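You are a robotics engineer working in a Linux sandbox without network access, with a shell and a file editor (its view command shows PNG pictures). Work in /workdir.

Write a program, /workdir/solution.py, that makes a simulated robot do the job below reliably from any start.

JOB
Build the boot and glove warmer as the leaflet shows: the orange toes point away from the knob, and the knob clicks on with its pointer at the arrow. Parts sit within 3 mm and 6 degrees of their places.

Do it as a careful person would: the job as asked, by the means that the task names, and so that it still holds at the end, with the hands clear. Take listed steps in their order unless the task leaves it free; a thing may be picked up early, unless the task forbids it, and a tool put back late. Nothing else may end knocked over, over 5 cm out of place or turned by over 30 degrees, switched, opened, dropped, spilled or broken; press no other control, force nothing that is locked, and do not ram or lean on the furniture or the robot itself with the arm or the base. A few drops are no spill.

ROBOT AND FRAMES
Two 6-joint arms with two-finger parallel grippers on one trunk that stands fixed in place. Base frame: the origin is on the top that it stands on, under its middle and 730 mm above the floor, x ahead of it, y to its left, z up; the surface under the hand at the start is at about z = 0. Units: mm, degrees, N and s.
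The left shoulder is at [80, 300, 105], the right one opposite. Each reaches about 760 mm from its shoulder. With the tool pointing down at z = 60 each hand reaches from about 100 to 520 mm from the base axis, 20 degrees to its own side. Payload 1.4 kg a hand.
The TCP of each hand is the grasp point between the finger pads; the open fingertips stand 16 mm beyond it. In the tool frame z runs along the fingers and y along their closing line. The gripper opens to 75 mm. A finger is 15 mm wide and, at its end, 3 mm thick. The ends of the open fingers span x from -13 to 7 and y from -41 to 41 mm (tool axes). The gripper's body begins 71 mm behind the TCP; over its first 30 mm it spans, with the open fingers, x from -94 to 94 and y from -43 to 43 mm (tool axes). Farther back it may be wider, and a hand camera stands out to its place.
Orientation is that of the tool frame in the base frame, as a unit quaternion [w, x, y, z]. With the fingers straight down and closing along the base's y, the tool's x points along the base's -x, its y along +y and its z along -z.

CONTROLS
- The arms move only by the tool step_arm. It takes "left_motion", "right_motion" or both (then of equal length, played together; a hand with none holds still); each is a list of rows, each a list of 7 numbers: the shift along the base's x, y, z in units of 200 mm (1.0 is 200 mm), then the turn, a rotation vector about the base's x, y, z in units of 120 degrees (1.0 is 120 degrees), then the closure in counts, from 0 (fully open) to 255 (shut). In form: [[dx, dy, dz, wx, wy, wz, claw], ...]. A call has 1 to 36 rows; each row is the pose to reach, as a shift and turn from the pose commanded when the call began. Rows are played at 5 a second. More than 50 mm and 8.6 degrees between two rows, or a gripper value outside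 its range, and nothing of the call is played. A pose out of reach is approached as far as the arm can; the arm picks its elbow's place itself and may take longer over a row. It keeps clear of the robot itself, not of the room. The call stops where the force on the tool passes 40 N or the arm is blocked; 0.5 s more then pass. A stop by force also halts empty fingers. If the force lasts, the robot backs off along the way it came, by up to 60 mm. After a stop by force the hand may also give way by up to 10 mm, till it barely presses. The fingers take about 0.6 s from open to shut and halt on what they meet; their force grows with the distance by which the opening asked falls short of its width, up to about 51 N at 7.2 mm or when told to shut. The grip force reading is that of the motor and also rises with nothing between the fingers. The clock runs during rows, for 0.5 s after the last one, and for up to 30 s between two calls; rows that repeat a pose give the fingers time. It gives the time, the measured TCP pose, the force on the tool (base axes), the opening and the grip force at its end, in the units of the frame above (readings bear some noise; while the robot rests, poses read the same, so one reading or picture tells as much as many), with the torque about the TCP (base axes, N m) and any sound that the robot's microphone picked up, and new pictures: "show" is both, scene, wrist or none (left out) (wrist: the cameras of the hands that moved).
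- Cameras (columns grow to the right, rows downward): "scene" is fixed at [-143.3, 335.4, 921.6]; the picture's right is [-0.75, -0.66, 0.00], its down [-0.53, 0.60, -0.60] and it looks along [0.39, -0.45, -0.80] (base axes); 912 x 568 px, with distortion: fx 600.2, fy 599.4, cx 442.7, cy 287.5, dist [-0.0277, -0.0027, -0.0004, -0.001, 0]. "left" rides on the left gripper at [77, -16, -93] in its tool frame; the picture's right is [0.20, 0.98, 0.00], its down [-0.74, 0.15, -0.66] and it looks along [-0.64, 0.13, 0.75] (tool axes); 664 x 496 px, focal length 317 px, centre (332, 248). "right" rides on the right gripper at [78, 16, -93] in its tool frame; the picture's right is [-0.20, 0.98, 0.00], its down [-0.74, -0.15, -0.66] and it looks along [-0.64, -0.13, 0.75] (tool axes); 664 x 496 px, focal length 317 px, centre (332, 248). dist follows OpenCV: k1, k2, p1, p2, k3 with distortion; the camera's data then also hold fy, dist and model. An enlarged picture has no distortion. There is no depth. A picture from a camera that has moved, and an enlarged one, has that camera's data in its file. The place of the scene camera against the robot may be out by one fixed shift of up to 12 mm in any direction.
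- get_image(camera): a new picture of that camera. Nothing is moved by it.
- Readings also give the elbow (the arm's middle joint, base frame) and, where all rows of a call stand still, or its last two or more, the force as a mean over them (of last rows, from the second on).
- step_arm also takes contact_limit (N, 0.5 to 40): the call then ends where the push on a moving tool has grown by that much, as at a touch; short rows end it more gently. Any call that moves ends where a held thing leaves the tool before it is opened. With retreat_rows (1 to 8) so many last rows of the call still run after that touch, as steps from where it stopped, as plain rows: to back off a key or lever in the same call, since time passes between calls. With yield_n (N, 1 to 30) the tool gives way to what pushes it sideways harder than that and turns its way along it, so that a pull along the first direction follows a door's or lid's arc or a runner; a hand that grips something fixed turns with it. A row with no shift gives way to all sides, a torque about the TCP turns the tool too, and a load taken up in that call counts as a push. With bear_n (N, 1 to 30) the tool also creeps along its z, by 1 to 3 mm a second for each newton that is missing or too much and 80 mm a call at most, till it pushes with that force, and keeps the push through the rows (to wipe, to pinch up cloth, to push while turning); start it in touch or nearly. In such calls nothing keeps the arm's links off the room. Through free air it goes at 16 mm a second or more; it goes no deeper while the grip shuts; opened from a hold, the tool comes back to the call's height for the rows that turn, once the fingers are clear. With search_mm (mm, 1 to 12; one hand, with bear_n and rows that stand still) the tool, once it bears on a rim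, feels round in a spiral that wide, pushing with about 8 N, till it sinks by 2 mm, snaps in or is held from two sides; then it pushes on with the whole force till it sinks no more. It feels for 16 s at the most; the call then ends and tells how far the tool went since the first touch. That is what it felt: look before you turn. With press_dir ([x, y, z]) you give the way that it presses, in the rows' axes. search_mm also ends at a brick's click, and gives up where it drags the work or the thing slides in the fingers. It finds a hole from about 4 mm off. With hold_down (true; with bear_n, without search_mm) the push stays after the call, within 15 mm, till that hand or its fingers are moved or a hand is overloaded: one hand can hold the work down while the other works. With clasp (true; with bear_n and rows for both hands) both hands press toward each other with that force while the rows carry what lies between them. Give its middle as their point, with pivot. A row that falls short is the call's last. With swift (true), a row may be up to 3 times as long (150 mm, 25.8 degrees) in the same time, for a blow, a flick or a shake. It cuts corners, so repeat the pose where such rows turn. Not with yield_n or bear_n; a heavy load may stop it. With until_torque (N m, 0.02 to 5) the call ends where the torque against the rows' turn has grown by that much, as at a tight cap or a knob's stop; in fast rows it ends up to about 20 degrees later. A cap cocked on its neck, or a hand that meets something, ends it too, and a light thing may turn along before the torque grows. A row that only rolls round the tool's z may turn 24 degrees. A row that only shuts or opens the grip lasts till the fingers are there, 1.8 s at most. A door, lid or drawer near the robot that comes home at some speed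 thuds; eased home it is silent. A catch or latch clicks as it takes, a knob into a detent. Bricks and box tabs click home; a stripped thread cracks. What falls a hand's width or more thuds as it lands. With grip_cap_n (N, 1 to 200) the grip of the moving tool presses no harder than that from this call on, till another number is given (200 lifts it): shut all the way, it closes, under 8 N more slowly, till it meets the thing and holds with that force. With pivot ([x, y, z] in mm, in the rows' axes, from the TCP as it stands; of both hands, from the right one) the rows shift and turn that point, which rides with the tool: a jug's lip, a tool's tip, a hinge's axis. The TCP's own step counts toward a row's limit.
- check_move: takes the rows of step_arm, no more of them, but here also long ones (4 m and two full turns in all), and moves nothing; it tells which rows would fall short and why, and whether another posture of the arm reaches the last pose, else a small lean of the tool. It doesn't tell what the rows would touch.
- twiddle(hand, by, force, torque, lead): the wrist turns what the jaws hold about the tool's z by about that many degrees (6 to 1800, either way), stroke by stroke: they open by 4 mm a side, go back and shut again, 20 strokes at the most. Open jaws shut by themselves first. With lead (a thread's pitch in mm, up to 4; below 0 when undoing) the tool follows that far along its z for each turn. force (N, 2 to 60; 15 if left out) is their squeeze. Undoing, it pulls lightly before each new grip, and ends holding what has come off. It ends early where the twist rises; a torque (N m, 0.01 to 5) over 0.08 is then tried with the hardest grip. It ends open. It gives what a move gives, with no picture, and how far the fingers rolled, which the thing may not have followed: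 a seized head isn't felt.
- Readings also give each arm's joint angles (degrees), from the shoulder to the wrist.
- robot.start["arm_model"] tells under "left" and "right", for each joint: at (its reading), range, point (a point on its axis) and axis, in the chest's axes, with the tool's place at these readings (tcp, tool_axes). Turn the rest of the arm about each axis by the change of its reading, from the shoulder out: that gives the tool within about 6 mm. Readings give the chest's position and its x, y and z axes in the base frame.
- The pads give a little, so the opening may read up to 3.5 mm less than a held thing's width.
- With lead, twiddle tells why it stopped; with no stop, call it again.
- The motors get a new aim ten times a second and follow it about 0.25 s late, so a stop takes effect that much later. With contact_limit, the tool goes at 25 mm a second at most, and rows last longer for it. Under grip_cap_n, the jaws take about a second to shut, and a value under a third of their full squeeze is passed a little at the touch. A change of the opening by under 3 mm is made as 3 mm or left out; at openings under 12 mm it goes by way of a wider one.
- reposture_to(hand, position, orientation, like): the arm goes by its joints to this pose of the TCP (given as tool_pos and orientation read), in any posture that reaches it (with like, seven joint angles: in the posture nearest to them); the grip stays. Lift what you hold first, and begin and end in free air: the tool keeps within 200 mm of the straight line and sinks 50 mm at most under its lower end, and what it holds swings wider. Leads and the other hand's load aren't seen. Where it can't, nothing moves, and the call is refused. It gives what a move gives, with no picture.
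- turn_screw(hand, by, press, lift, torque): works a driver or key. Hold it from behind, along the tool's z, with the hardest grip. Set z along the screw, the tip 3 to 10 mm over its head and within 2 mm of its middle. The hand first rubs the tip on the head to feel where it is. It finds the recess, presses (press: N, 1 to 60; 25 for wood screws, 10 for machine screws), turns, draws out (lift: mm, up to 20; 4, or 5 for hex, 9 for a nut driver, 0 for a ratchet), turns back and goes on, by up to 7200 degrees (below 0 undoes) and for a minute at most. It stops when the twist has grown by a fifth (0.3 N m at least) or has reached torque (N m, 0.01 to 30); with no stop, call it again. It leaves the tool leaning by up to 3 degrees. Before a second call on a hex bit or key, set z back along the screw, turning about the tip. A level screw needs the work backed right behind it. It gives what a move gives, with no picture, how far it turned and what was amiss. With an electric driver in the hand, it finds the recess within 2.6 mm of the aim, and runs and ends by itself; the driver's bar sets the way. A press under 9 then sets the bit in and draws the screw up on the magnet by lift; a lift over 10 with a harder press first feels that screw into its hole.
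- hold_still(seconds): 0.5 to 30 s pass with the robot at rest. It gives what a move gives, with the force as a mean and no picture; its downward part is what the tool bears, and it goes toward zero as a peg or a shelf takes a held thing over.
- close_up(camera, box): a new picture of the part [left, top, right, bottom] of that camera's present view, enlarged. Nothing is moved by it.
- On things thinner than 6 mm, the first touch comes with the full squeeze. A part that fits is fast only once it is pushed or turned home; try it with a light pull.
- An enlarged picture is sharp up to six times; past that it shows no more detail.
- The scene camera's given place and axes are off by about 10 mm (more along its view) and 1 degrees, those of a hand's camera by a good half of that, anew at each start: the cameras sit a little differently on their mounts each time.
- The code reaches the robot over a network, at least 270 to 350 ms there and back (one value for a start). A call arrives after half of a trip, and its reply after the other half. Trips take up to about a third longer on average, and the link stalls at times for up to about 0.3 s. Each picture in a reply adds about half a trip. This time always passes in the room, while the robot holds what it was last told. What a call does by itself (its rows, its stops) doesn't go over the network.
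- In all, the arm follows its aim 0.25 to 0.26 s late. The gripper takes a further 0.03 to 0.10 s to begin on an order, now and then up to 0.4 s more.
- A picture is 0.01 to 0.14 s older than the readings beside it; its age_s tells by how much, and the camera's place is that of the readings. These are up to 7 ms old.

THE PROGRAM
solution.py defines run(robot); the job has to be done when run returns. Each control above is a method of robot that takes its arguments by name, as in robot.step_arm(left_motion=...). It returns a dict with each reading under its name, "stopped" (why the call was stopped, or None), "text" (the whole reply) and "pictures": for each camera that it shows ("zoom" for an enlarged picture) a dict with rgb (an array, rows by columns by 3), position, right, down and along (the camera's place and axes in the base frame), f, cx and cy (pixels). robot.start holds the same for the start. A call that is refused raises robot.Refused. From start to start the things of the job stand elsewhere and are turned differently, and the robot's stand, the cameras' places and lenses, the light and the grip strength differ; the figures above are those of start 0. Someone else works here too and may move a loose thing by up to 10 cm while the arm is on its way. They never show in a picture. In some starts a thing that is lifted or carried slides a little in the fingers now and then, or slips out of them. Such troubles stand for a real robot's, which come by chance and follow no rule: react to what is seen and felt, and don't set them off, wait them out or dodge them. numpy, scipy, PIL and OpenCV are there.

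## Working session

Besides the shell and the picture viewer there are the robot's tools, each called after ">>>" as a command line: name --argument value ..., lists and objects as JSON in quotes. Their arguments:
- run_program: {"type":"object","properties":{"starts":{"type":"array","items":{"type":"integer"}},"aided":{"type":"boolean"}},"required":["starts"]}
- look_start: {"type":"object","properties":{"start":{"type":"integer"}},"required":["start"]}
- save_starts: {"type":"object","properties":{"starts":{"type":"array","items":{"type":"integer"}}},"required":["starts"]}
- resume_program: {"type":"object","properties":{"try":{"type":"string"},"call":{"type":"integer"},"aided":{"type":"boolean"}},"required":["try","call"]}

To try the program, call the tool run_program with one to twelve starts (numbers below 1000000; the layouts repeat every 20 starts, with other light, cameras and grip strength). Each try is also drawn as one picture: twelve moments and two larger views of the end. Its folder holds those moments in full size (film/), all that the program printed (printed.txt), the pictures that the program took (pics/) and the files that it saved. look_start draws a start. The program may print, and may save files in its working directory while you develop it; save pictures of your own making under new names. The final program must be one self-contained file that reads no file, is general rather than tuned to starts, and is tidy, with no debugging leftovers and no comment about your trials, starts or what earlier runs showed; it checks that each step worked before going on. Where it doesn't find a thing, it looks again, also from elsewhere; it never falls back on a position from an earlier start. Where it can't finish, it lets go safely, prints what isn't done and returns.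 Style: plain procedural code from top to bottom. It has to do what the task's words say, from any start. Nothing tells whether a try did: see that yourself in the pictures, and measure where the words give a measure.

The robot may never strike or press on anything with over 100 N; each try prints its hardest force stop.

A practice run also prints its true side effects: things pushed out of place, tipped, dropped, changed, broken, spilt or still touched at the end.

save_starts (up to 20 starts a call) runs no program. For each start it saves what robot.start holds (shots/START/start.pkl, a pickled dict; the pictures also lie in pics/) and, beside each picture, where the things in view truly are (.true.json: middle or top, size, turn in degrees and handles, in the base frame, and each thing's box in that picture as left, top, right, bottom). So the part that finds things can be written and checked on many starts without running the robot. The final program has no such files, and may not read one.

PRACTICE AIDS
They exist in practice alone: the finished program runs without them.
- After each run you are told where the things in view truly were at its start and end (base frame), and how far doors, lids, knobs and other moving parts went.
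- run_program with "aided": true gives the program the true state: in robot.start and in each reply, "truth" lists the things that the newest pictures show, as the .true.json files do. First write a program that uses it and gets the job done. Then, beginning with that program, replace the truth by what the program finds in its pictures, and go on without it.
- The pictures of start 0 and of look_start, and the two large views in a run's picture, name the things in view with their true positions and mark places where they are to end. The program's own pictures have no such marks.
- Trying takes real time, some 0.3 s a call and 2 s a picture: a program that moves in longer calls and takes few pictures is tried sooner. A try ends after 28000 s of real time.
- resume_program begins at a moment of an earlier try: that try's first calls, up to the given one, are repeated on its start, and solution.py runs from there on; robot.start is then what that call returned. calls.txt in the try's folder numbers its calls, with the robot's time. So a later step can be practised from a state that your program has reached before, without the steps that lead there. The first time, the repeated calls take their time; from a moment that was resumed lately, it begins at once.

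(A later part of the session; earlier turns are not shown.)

View /workdir/tmp/leaf.png

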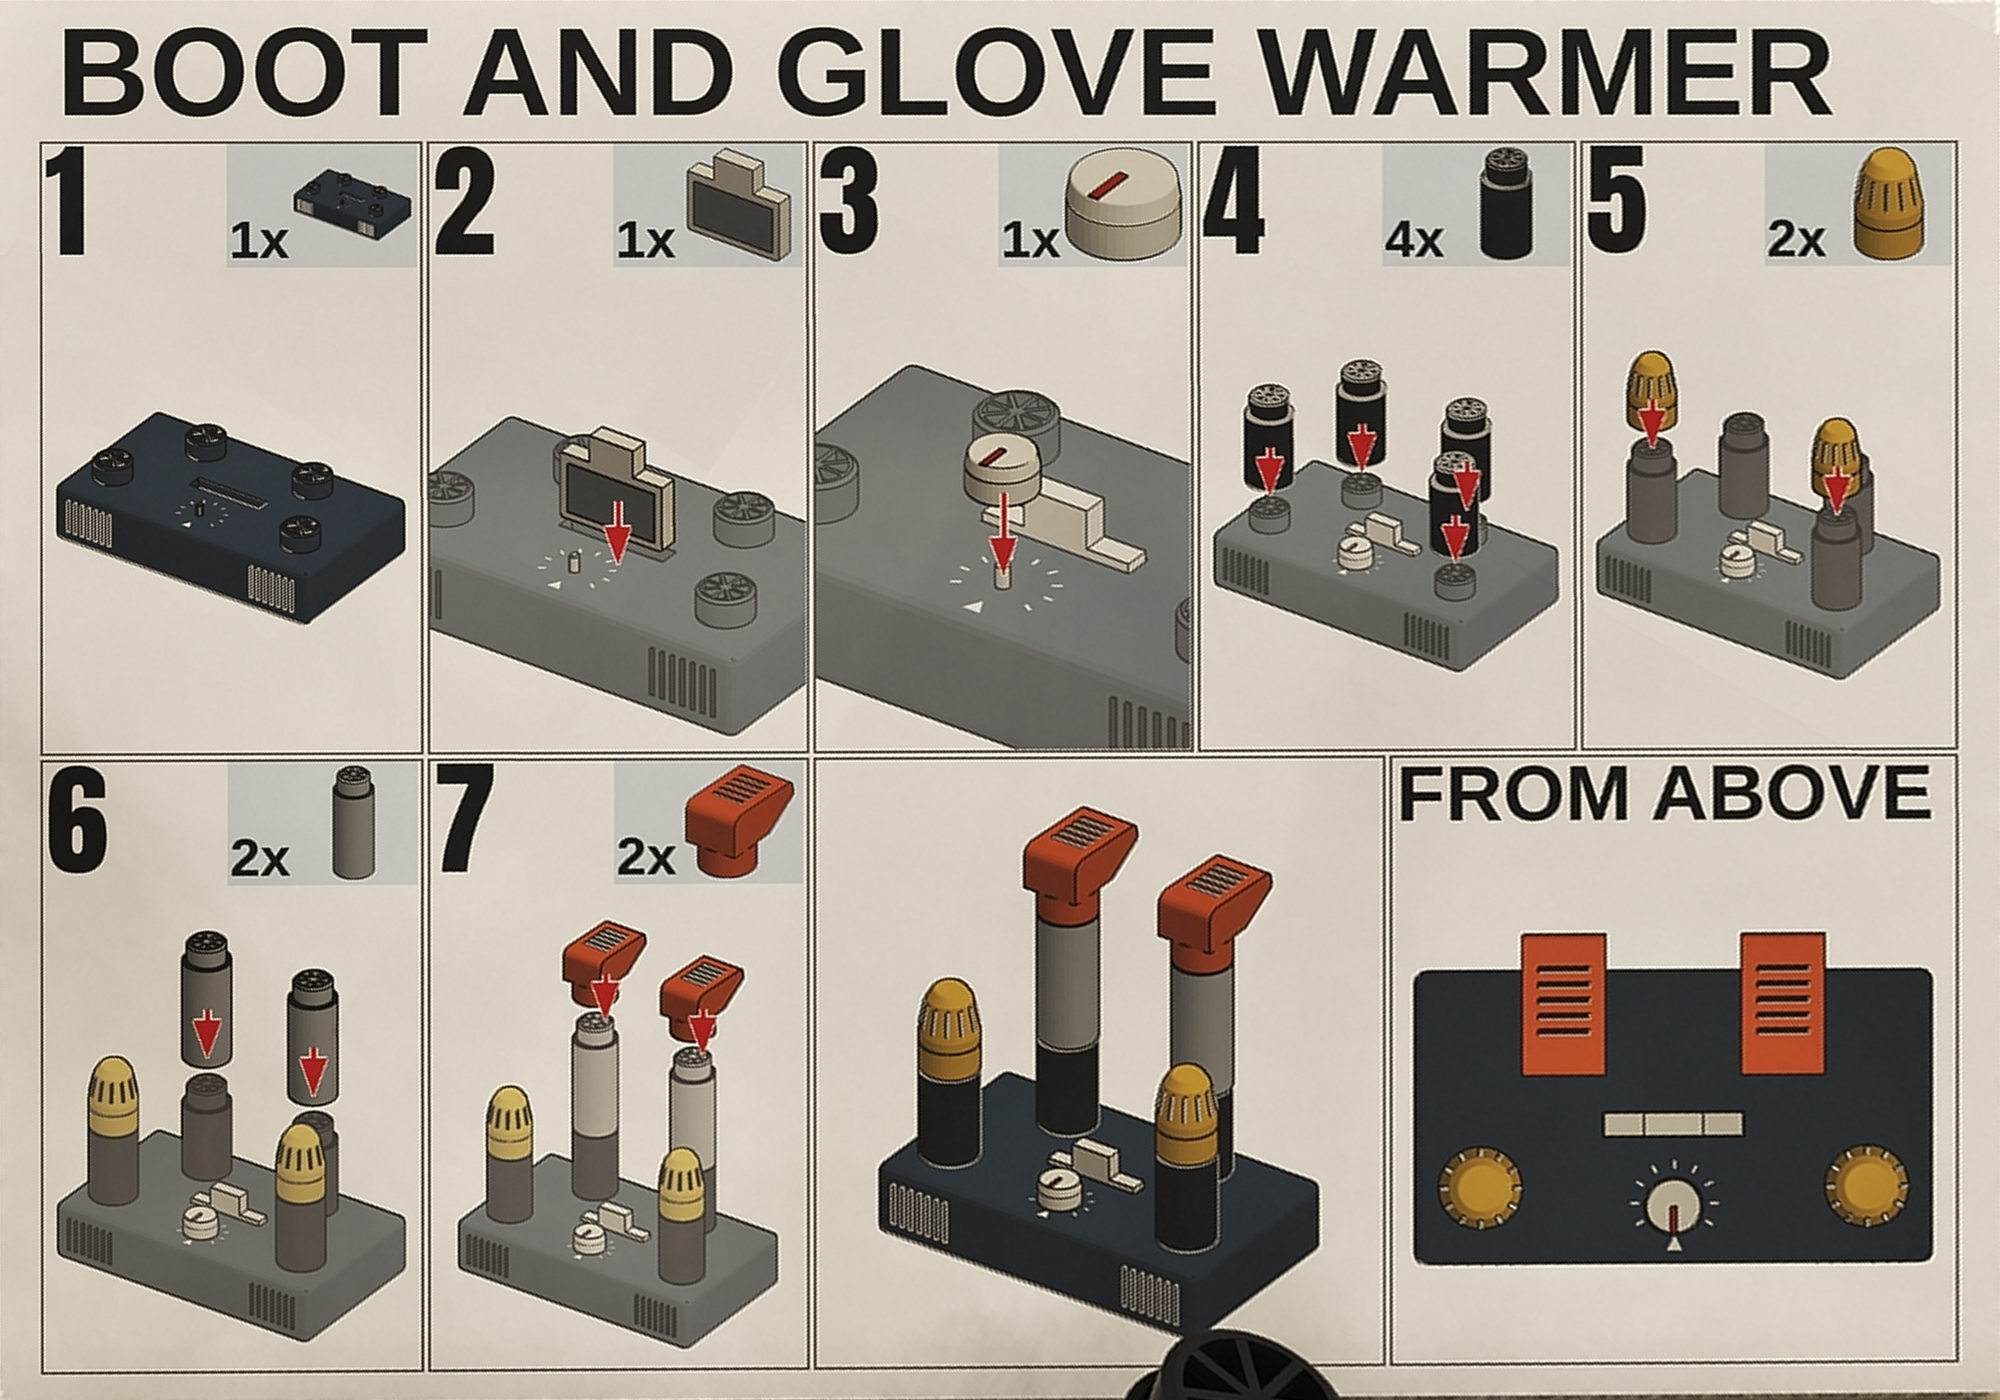

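View /workdir/tmp/m0.png

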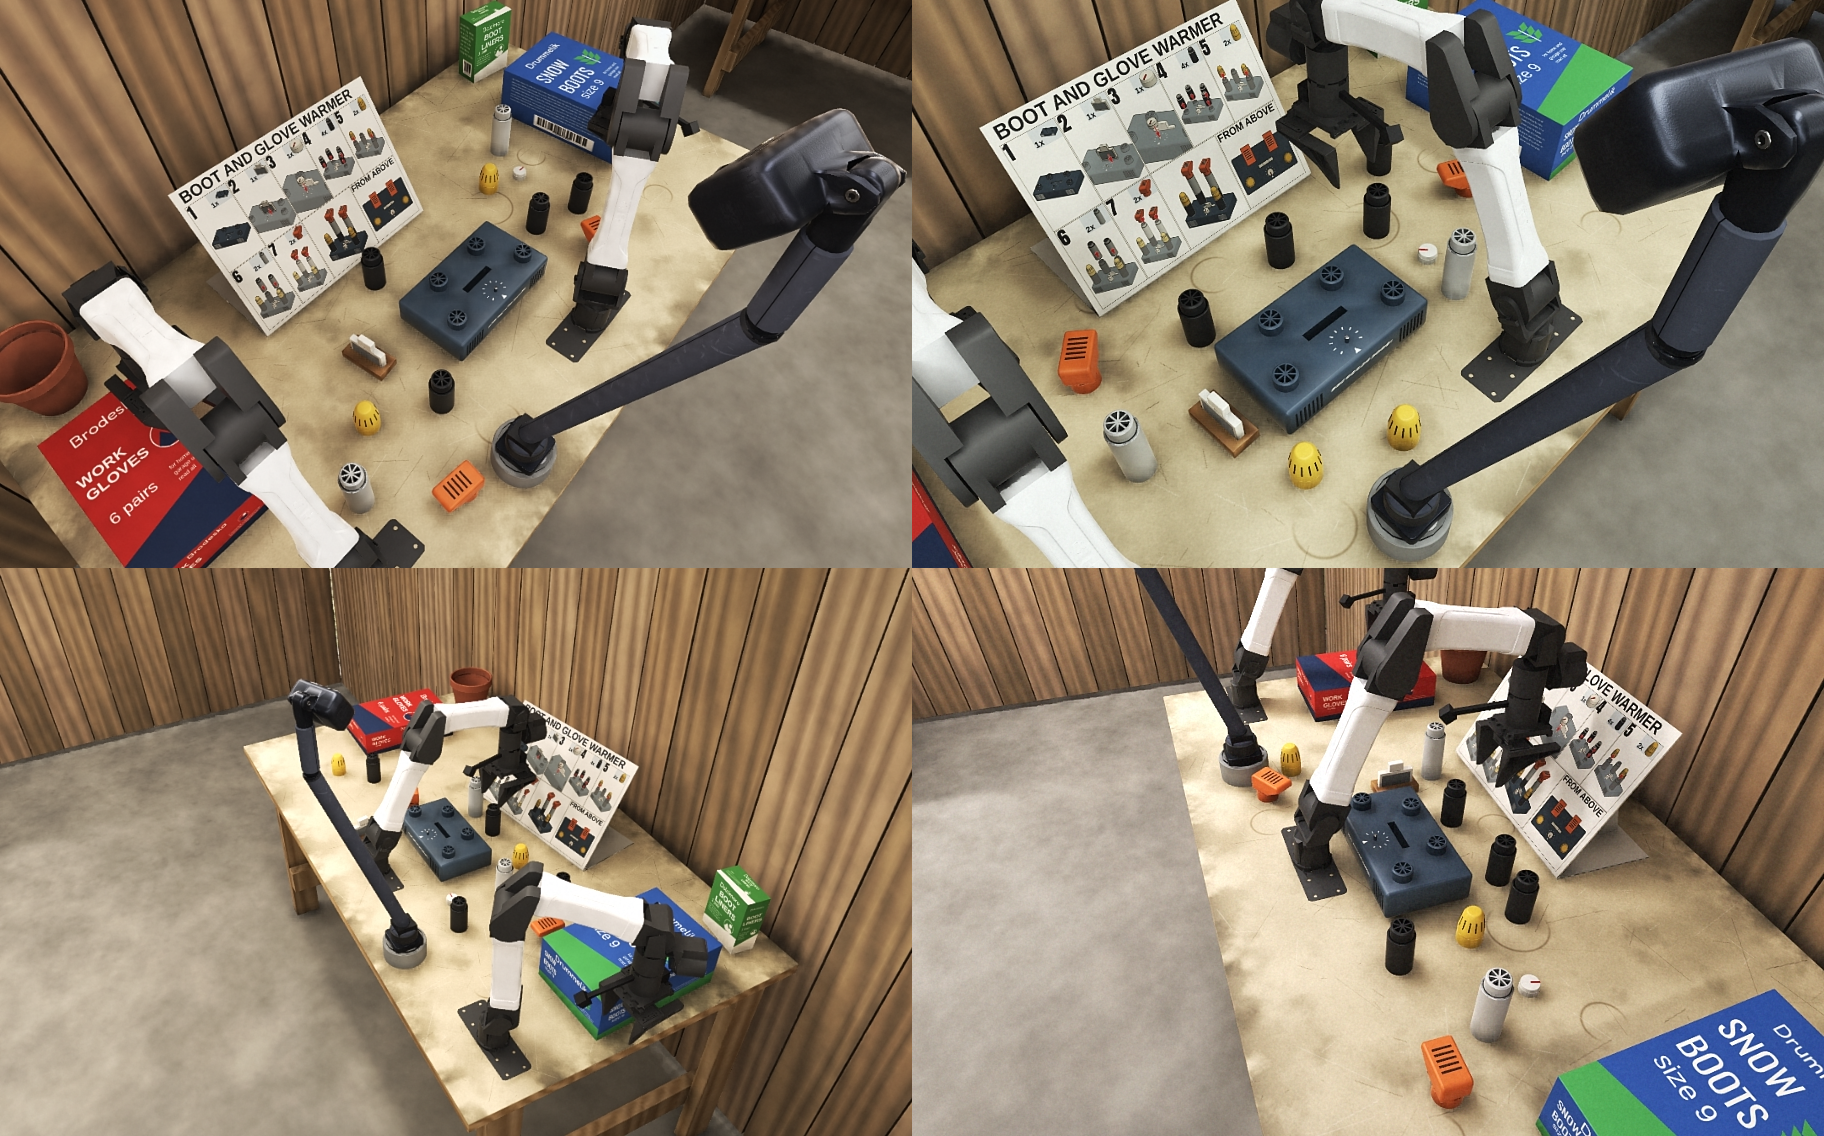

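View /workdir/tmp/m1.png

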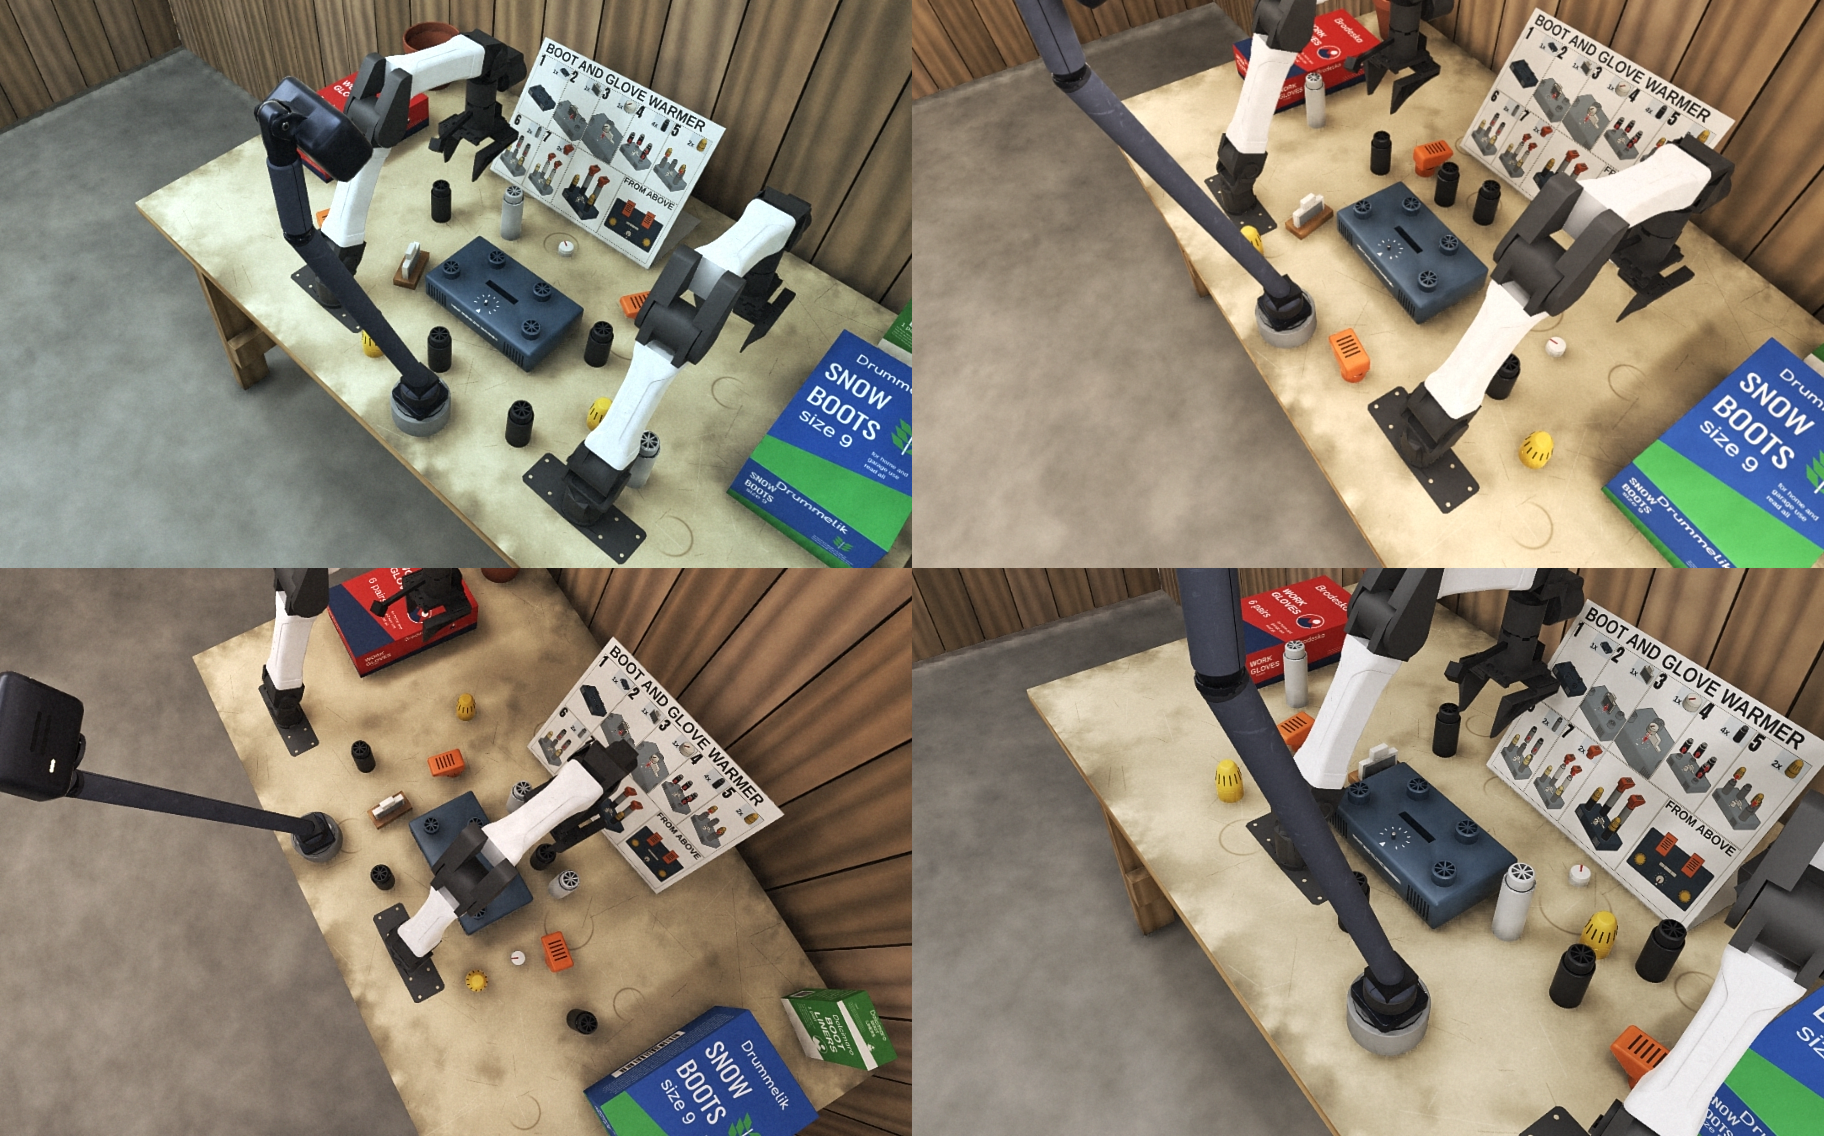

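View /workdir/tmp/m2.png

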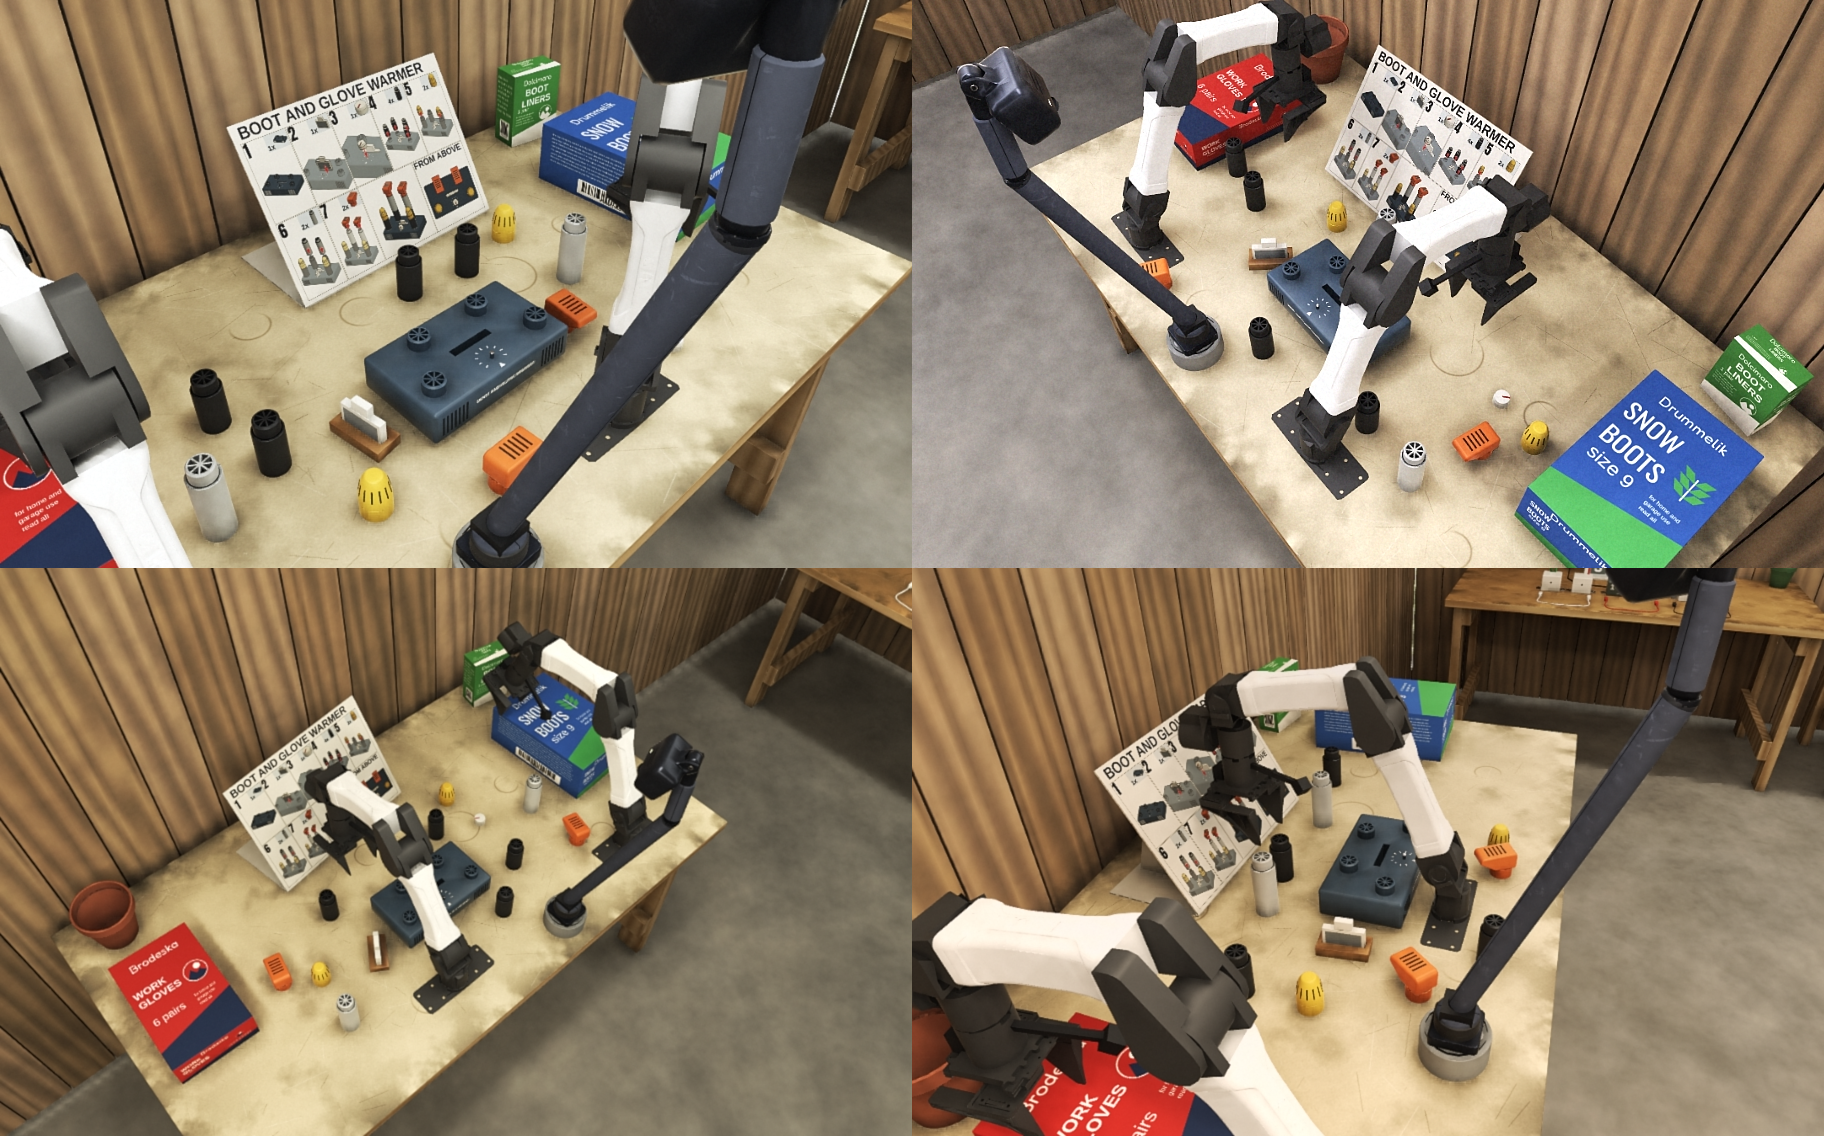

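View /workdir/tmp/m3.png

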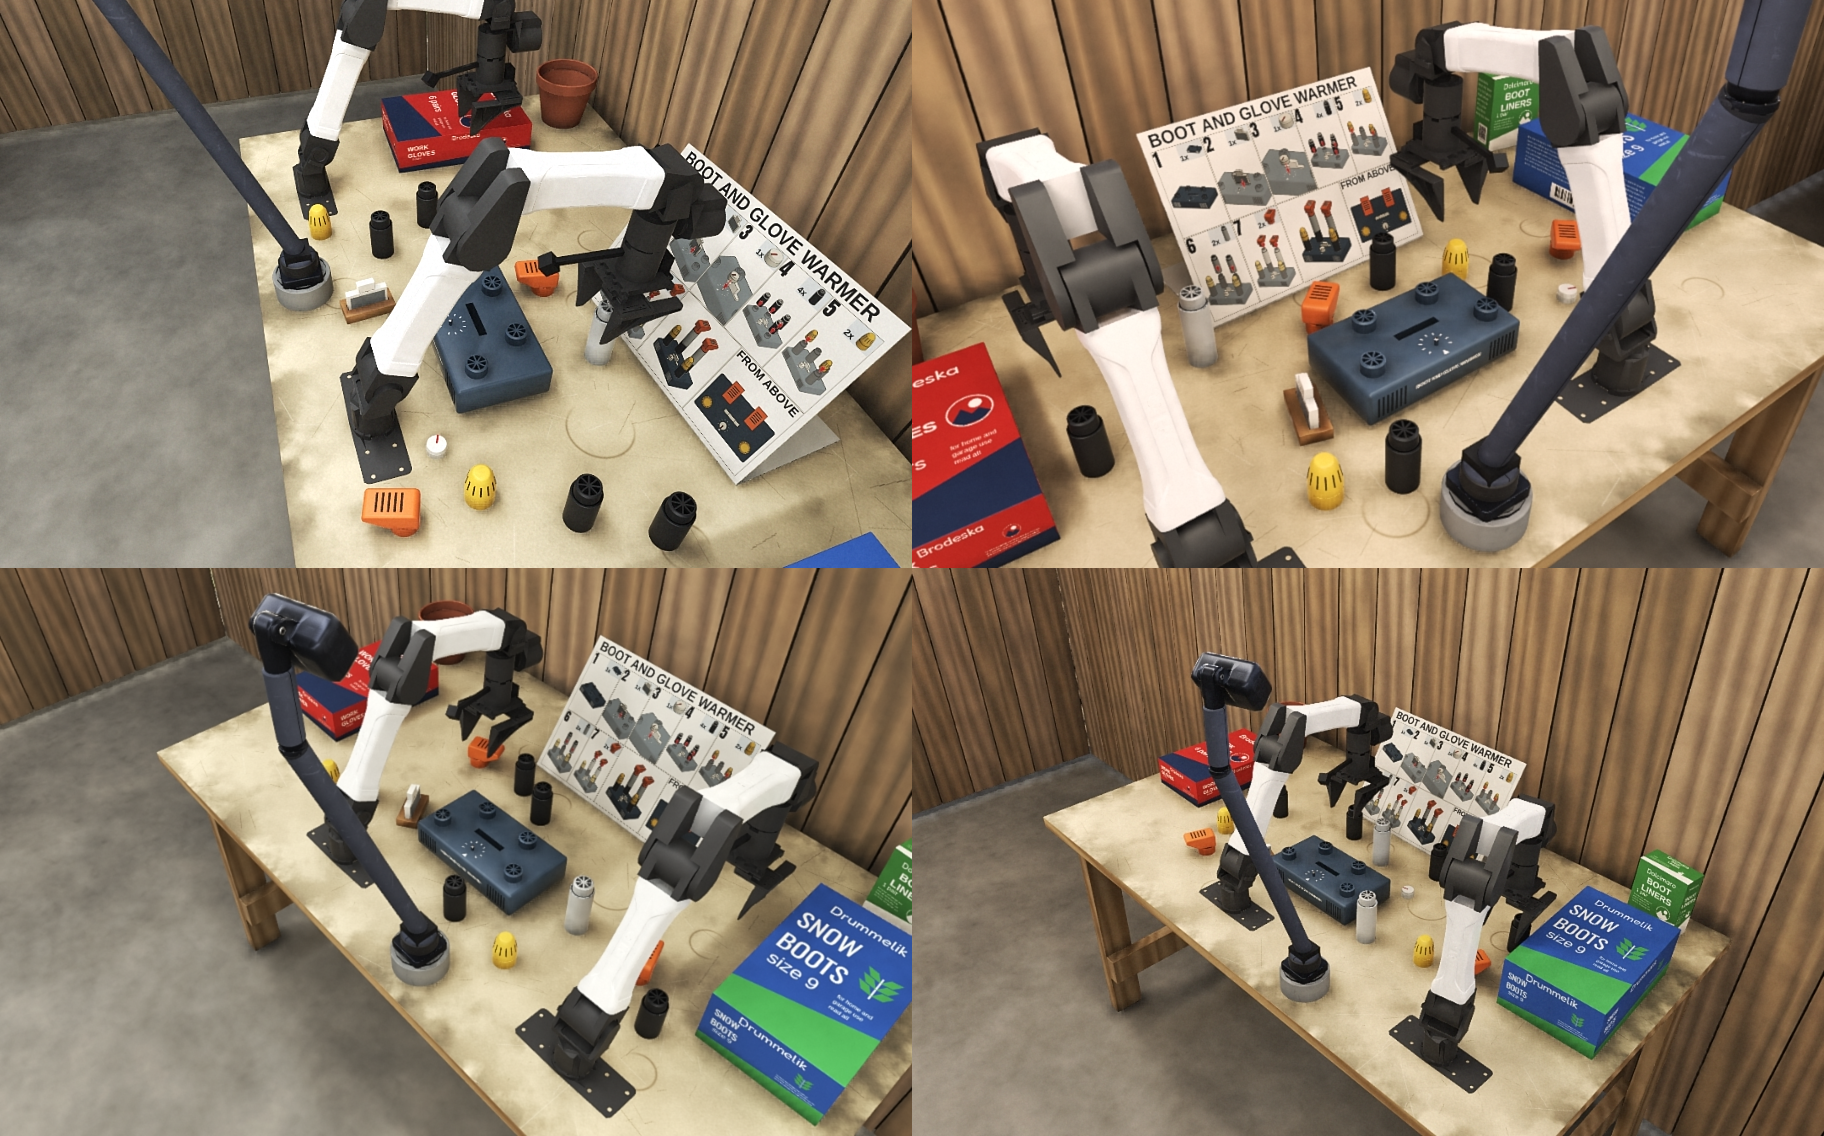

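View /workdir/tmp/m4.png

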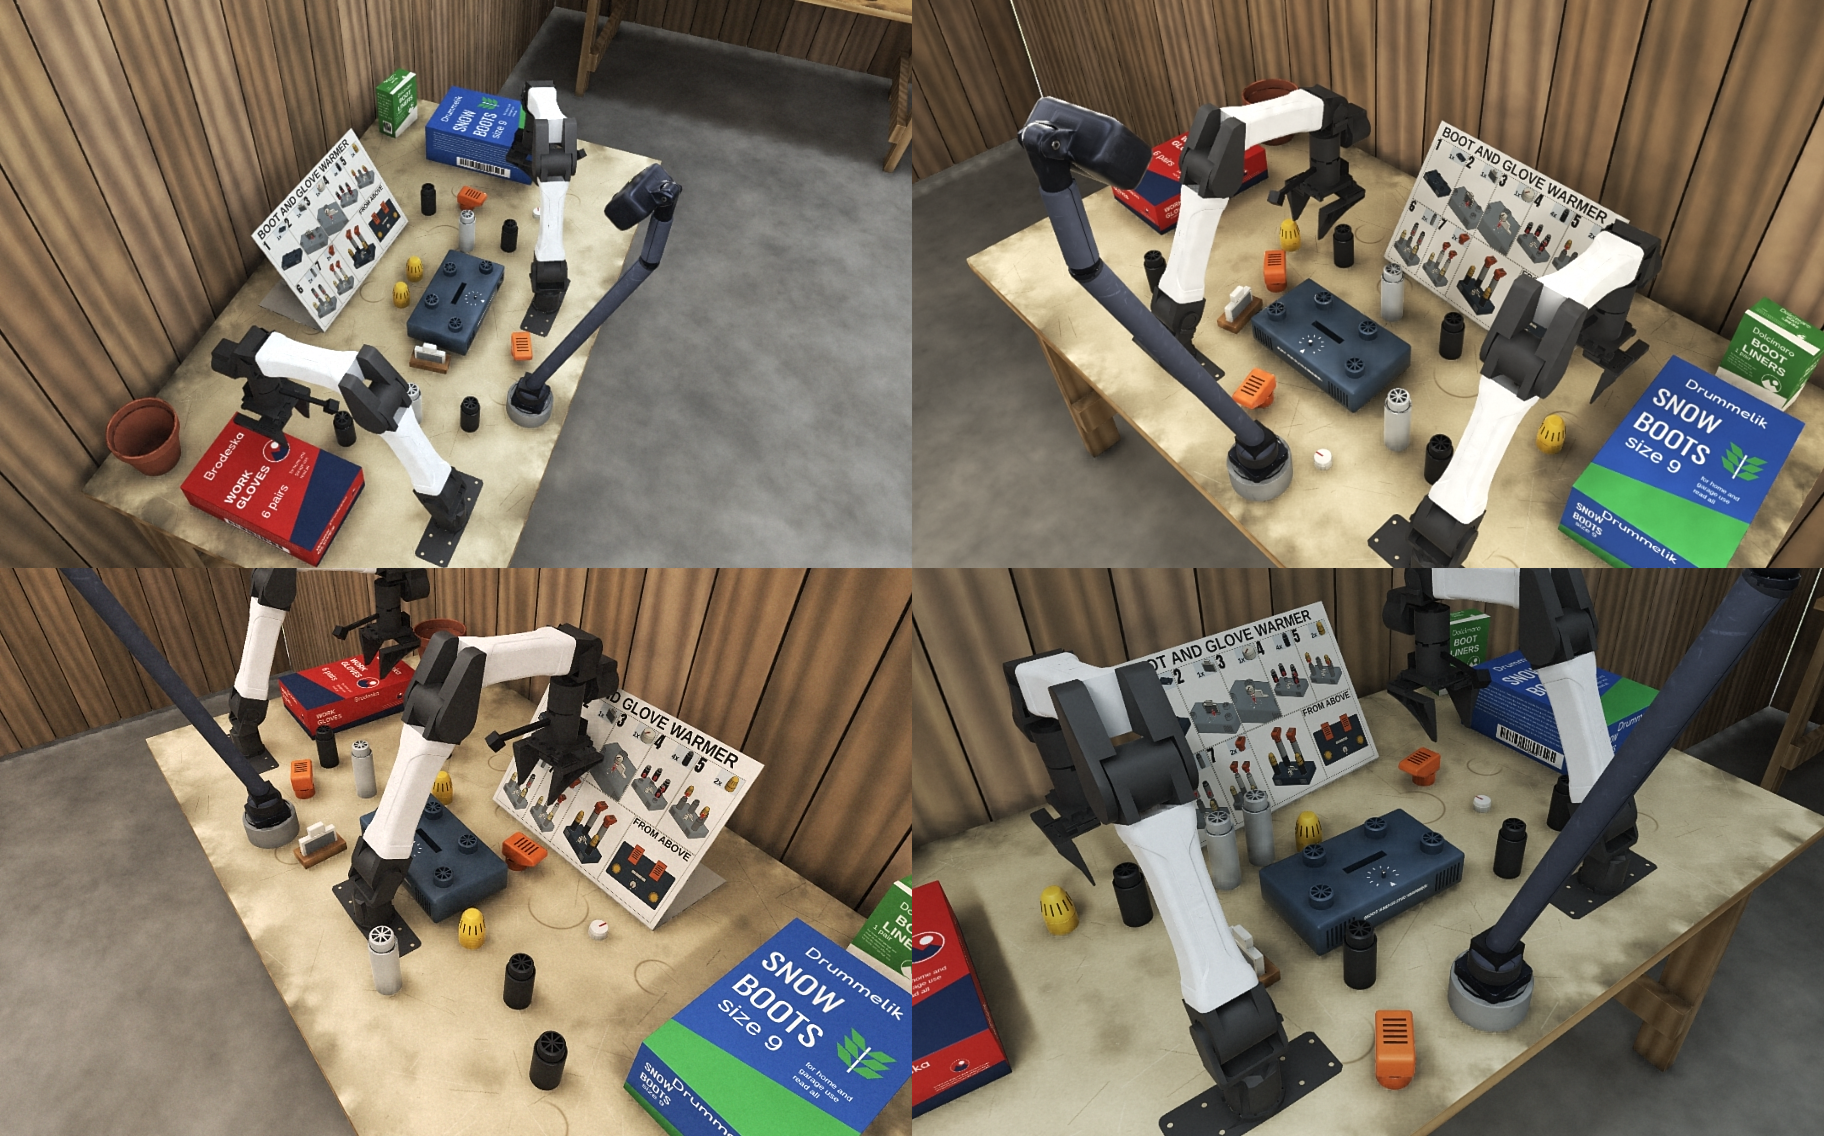

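```bash
cd /workdir; cat > tmp/lay.py <<'E'
import pickle,json,numpy as np
import matplotlib
E
python3 -c "import matplotlib" ; python3 -c "import cv2,scipy,numpy,sys;print(cv2.__version__,scipy.__version__,numpy.__version__,sys.version)"; pip list 2>/dev/null | head -40
cat > tmp/lay.py <<'E'
import pickle,json,numpy as np
for i in range(20):
    s=pickle.load(open(f'shots/{i}/start.pkl','rb'))
    p=s['pictures']['scene']
    print(i,'cam',p['position'],round(p['f']),'L',s['left_tool_pos'],'R',s['right_tool_pos'],s['chest position'], s['arm_model']['left']['point'][0],s['arm_model']['right']['point'][0])
    T={}
    for c in('scene','left','right'):
        for t in json.load(open(f'shots/{i}/pics/000_{c}.true.json'))['things']:
            T[(t['name'],tuple(t['centre']))]=t
    print('   ',' '.join('%s(%d,%d,%d)'%(''.join(w[0] for w in t['name'].split()),t['centre'][0],t['centre'][1],t['yaw']) for k,t in sorted(T.items())))
E
python3 tmp/lay.py
```

```text
4.12.0 1.16.1 2.3.5 3.13.15 (main, Aug  5 2026, 12:25:43) [GCC 15.3.0]
0 cam [-143.3  335.4  921.6] 600 L [397.6, 296.8, 114.1] R [186.9, -627.8, 120.2] [0.0, -0.1, 104.9] [60.0, 300.0, -40.9] [60.0, -300.0, -40.9]
    af(312,27,5) bn(40,112,-9) bn(146,-458,-113) fr(312,27,5) fp(680,420,-90) gn(228,117,-14) gn(415,-452,-16) lt(149,214,-169) lt(472,-568,45) st(159,9,46) st(232,-528,-67) st(267,-423,-81) st(425,-105,-100) sbb(400,-795,-88) tk(385,-527,-1) wgb(400,395,-92)
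1 cam [-201.6  302.8  895.2] 765 L [397.1, 296.6, 113.1] R [398.1, -296.6, 120.0] [0.0, -0.3, 105.0] [60.0, 300.0, -40.9] [60.0, -300.0, -40.9]
    af(254,78,3) bn(328,-470,-29) bn(451,161,-128) fr(254,78,3) gn(81,-77,-53) gn(130,47,7) l(617,-109,-89) lt(195,-308,138) lt(282,190,-126) st(361,-311,15) st(390,13,14) st(419,-163,-103) st(459,-415,51) tk(266,-325,132) wb(255,-100,-90) wgb(400,495,-92)
2 cam [ -462.7 -1110.7  1313.7] 765 L [397.4, 296.7, 125.3] R [236.7, -460.3, 132.9] [0.2, -0.2, 105.2] [60.0, 300.0, -40.9] [60.0, -300.0, -40.9]
    af(82,436,11) bn(245,513,69) bn(313,-113,89) gn(137,764,75) gn(399,142,47) l(587,265,-81) lt(294,54,125) lt(403,390,35) st(149,16,116) st(217,679,-66) st(404,294,81) st(411,-25,-18) sbb(401,-295,-88) tk(175,99,175) wb(255,300,-90)
3 cam [ -127.8 -1084.7   733.8] 615 L [397.0, 297.1, 114.9] R [395.8, -297.6, 121.8] [0.1, 0.1, 104.8] [60.0, 300.0, -40.9] [60.0, -300.0, -40.9]
    af(275,-151,-1) bn(35,-106,-148) bn(103,-759,-2) fr(275,-151,-1) gn(93,-22,91) gn(242,-554,-132) l(545,-276,-91) lt(191,-708,-167) lt(367,-127,-10) st(119,-566,6) st(340,-535,26) st(342,-280,-111) st(350,-448,-160) tk(281,-669,72) wb(205,-350,-90) wgb(350,245,-92)
4 cam [-439.  -507.6 1119.8] 765 L [396.7, 297.0, 120.6] R [399.3, -297.5, 126.8] [-0.1, -0.0, 105.0] [60.0, 300.0, -40.9] [60.0, -300.0, -40.9]
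    af(205,241,27) bn(152,416,159) bn(421,-141,57) fr(205,241,27) gn(31,153,-118) gn(195,-227,-124) l(628,127,-90) lt(156,-326,166) lt(418,174,-75) st(80,-147,-71) st(91,48,92) st(296,-140,43) st(354,310,-138) sbb(400,-545,-88) tk(458,62,145) wb(255,50,-90)
5 cam [-207.5 -502.5  858.2] 589 L [397.5, 297.1, 116.8] R [396.2, -297.6, 123.8] [-0.0, 0.1, 105.2] [60.0, 300.0, -40.9] [60.0, -300.0, -40.9]
    af(151,179,13) bn(46,-124,-8) bn(441,169,-100) fr(151,179,13) gn(22,171,-99) gn(190,-403,143) lt(317,429,143) lt(374,-198,141) st(219,-291,-70) st(351,227,176) st(407,83,-93) st(441,3,-91) sbb(400,-595,-88) tk(346,-290,-166) wb(255,0,-90) wgb(400,595,-92)
6 cam [ 112.7 -376.1 1070.8] 519 L [397.0, 297.3, 113.4] R [388.6, -220.4, 120.1] [-0.0, -0.1, 104.9] [60.0, 300.0, -40.9] [60.0, -300.0, -40.9]
    af(162,-15,4) bn(313,11,80) bn(319,-439,-10) fp(680,420,-90) gn(155,-414,-156) gn(418,115,-80) l(629,-214,-80) lt(396,-331,160) lt(407,-133,36) st(84,-146,125) st(164,109,65) st(295,-575,130) st(392,-262,161) tk(250,-415,-114) wb(255,-200,-90) wgb(400,395,-92)
7 cam [-308.8 -365.7  801. ] 744 L [398.0, 297.1, 114.7] R [386.8, -220.8, 122.2] [0.0, -0.1, 104.9] [60.0, 300.0, -40.9] [60.0, -300.0, -40.9]
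    af(260,369,-1) bn(191,511,97) bn(194,-228,7) fr(260,369,-1) gn(43,473,-108) gn(296,-71,-84) l(513,76,-93) lt(219,18,65) lt(268,629,82) st(54,148,-10) st(208,-102,124) st(330,-141,152) st(401,366,-60) sbb(337,-402,-95) tk(368,25,128) wb(205,200,-90)
8 cam [-298.   355.9  772.4] 765 L [399.4, 296.4, 119.0] R [169.7, -537.3, 121.2] [-0.2, 0.1, 105.0] [60.0, 300.0, -40.9] [60.0, -300.0, -40.9]
    af(259,-15,9) bn(84,-113,-177) bn(214,-374,87) fr(259,-15,9) fp(680,420,-90) gn(161,43,-108) gn(459,-483,137) lt(265,198,-31) lt(302,-479,-146) st(300,98,-155) st(414,119,69) st(430,-365,92) st(448,-254,54) sbb(400,-795,-88) tk(86,-462,70) wgb(400,395,-92)
9 cam [-253.1 -785.6 1212.8] 765 L [395.4, 296.7, 127.9] R [398.7, -296.7, 125.5] [0.0, 0.1, 105.1] [60.0, 300.0, -40.9] [60.0, -300.0, -40.9]
    af(229,89,-35) bn(10,180,68) bn(260,-474,82) fr(229,89,-35) gn(354,-526,106) gn(396,84,-164) l(578,25,-88) lt(142,-445,135) lt(428,-36,-179) st(95,-80,-131) st(152,-318,53) st(294,239,-127) st(319,350,145) tk(369,-432,42) wb(255,-100,-90) wgb(400,495,-92)
10 cam [-510.7  853.7 1591.9] 765 L [396.8, 296.7, 103.2] R [497.1, -296.3, 167.0] [0.0, -0.0, 105.0] [60.0, 300.0, -40.9] [60.0, -300.0, -40.9]
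    af(224,392,-33) bn(159,-207,-105) bn(325,598,-103) fr(224,392,-33) gn(259,528,166) gn(466,-38,-172) l(631,258,-81) lt(131,544,-71) lt(300,-190,-103) st(116,90,145) st(199,-28,46) st(386,409,121) st(400,58,134) sbb(402,-401,-87) tk(355,-55,152) wb(255,200,-90)
11 cam [-62.1 617.  786.5] 671 L [397.2, 296.9, 127.4] R [396.7, -296.3, 120.1] [0.1, -0.1, 105.0] [60.0, 300.0, -40.9] [60.0, -300.0, -40.9]
    af(211,-152,6) bn(3,-431,-60) bn(84,-104,-131) fr(211,-152,6) fp(630,270,-90) gn(4,-500,167) gn(222,-22,11) l(563,-373,-94) lt(372,-506,-160) lt(373,-211,60) st(-22,-195,-70) st(335,-19,106) st(384,-310,138) st(407,-672,113) wb(205,-350,-90) wgb(350,245,-92)
12 cam [   8.2 -865.6  814.7] 646 L [396.3, 296.6, 113.0] R [397.7, -296.8, 119.7] [-0.2, 0.0, 105.0] [60.0, 300.0, -40.9] [60.0, -300.0, -40.9]
    af(99,-75,5) bn(51,-461,72) bn(393,-110,77) fr(99,-75,5) fp(680,420,-90) gn(53,151,88) gn(172,-459,-48) l(590,-329,-85) lt(433,-281,-13) st(156,64,-172) st(261,126,31) st(287,-526,110) st(385,-581,-166) tk(136,-375,156) wb(255,-200,-90) wgb(400,395,-92)
13 cam [-364.6  432.8  715.9] 765 L [397.5, 297.0, 114.7] R [396.9, -296.9, 121.9] [-0.0, 0.1, 105.0] [60.0, 300.0, -40.9] [60.0, -300.0, -40.9]
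    af(245,82,-17) bn(311,-463,48) bn(404,-42,-137) fr(245,82,-17) fp(680,520,-90) gn(126,131,1) gn(380,-283,-99) l(588,-101,-88) lt(434,141,-21) st(93,45,63) st(277,-285,133) st(328,334,-33) st(430,-175,-43) tk(229,-383,-21) wb(255,-100,-90) wgb(400,495,-92)
14 cam [-462.6 -633.8 1059.1] 765 L [397.4, 296.5, 100.6] R [398.0, -297.4, 121.7] [-0.0, 0.1, 105.1] [60.0, 300.0, -40.9] [60.0, -300.0, -40.9]
    af(229,303,33) blb(700,-500,-99) bn(273,-257,-71) bn(449,321,-158) fr(229,303,33) gn(112,-90,-99) gn(153,488,72) l(615,29,-93) lt(259,-121,41) st(116,44,36) st(191,-338,46) st(412,118,-83) st(450,204,-144) sbb(400,-495,-88) wb(255,100,-90) wgb(400,695,-92)
15 cam [-737.2 -831.4 1091.9] 765 L [398.2, 296.6, 123.0] R [298.7, -242.7, 125.6] [-0.0, 0.1, 105.0] [60.0, 300.0, -40.9] [60.0, -300.0, -40.9]
    af(197,391,-20) blb(700,-400,-99) bn(127,528,67) bn(258,-214,-118) gn(226,-118,16) gn(235,566,171) l(630,192,-92) lt(191,16,144) lt(425,191,23) st(390,529,45) st(400,-233,110) st(459,318,152) st(480,55,178) sbb(402,-397,-88) tk(372,55,-164) wb(255,200,-90)
16 cam [-192.6  902.9 1451.1] 765 L [396.7, 297.2, 114.0] R [186.5, -628.5, 120.5] [0.0, -0.0, 105.0] [60.0, 300.0, -40.9] [60.0, -300.0, -40.9]
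    af(249,-26,9) bn(63,-123,25) bn(355,-544,86) fr(249,-26,9) fp(680,420,-90) gn(389,-166,145) gn(395,-256,5) lt(224,124,81) lt(314,-404,133) st(105,88,-52) st(212,-445,-72) st(334,224,-65) st(460,-489,-166) sbb(400,-795,-88) tk(179,-587,21) wgb(400,395,-92)
17 cam [-383.1 -581.5 1045.8] 765 L [396.8, 297.4, 112.7] R [397.8, -297.0, 119.2] [0.0, 0.1, 105.0] [60.0, 300.0, -40.9] [60.0, -300.0, -40.9]
    af(206,294,14) bn(86,110,105) bn(321,318,-43) fr(206,294,14) gn(358,-301,-120) gn(414,376,-95) l(594,-13,-95) lt(193,-115,160) lt(406,84,-121) st(148,471,129) st(188,-205,-146) st(407,-57,-45) st(453,258,21) sbb(400,-495,-88) tk(82,-57,-174) wb(255,100,-90)
18 cam [-194.2 -925.2  775.9] 596 L [396.8, 297.1, 112.8] R [397.7, -297.0, 119.6] [-0.2, -0.1, 104.9] [60.0, 300.0, -40.9] [60.0, -300.0, -40.9]
    af(51,-109,4) bn(107,92,-23) bn(336,-352,-170) fr(51,-109,4) fp(630,370,-90) gn(165,-433,13) gn(325,-104,150) l(506,-374,-89) lt(12,-432,142) lt(208,6,164) st(113,-676,-85) st(158,-561,-65) st(191,149,-44) tk(340,-538,84) wb(205,-250,-90) wgb(350,345,-92)
19 cam [-366.9  470.7  671.5] 698 L [397.3, 296.3, 109.0] R [398.4, -297.0, 118.5] [0.0, 0.1, 105.0] [60.0, 300.0, -40.9] [60.0, -300.0, -40.9]
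    af(226,212,4) bn(0,152,-127) bn(433,-262,11) fr(226,212,4) gn(393,2,-160) gn(453,377,148) l(612,-39,-82) lt(397,147,102) lt(415,77,-97) st(125,105,65) st(163,-206,-45) st(195,-365,56) st(404,286,-89) sbb(400,-595,-88) tk(307,-296,99) wgb(400,595,-92)Traceback (most recent call last):
  File "<string>", line 1, in <module>
    import matplotlib
ModuleNotFoundError: No module named 'matplotlib'
```

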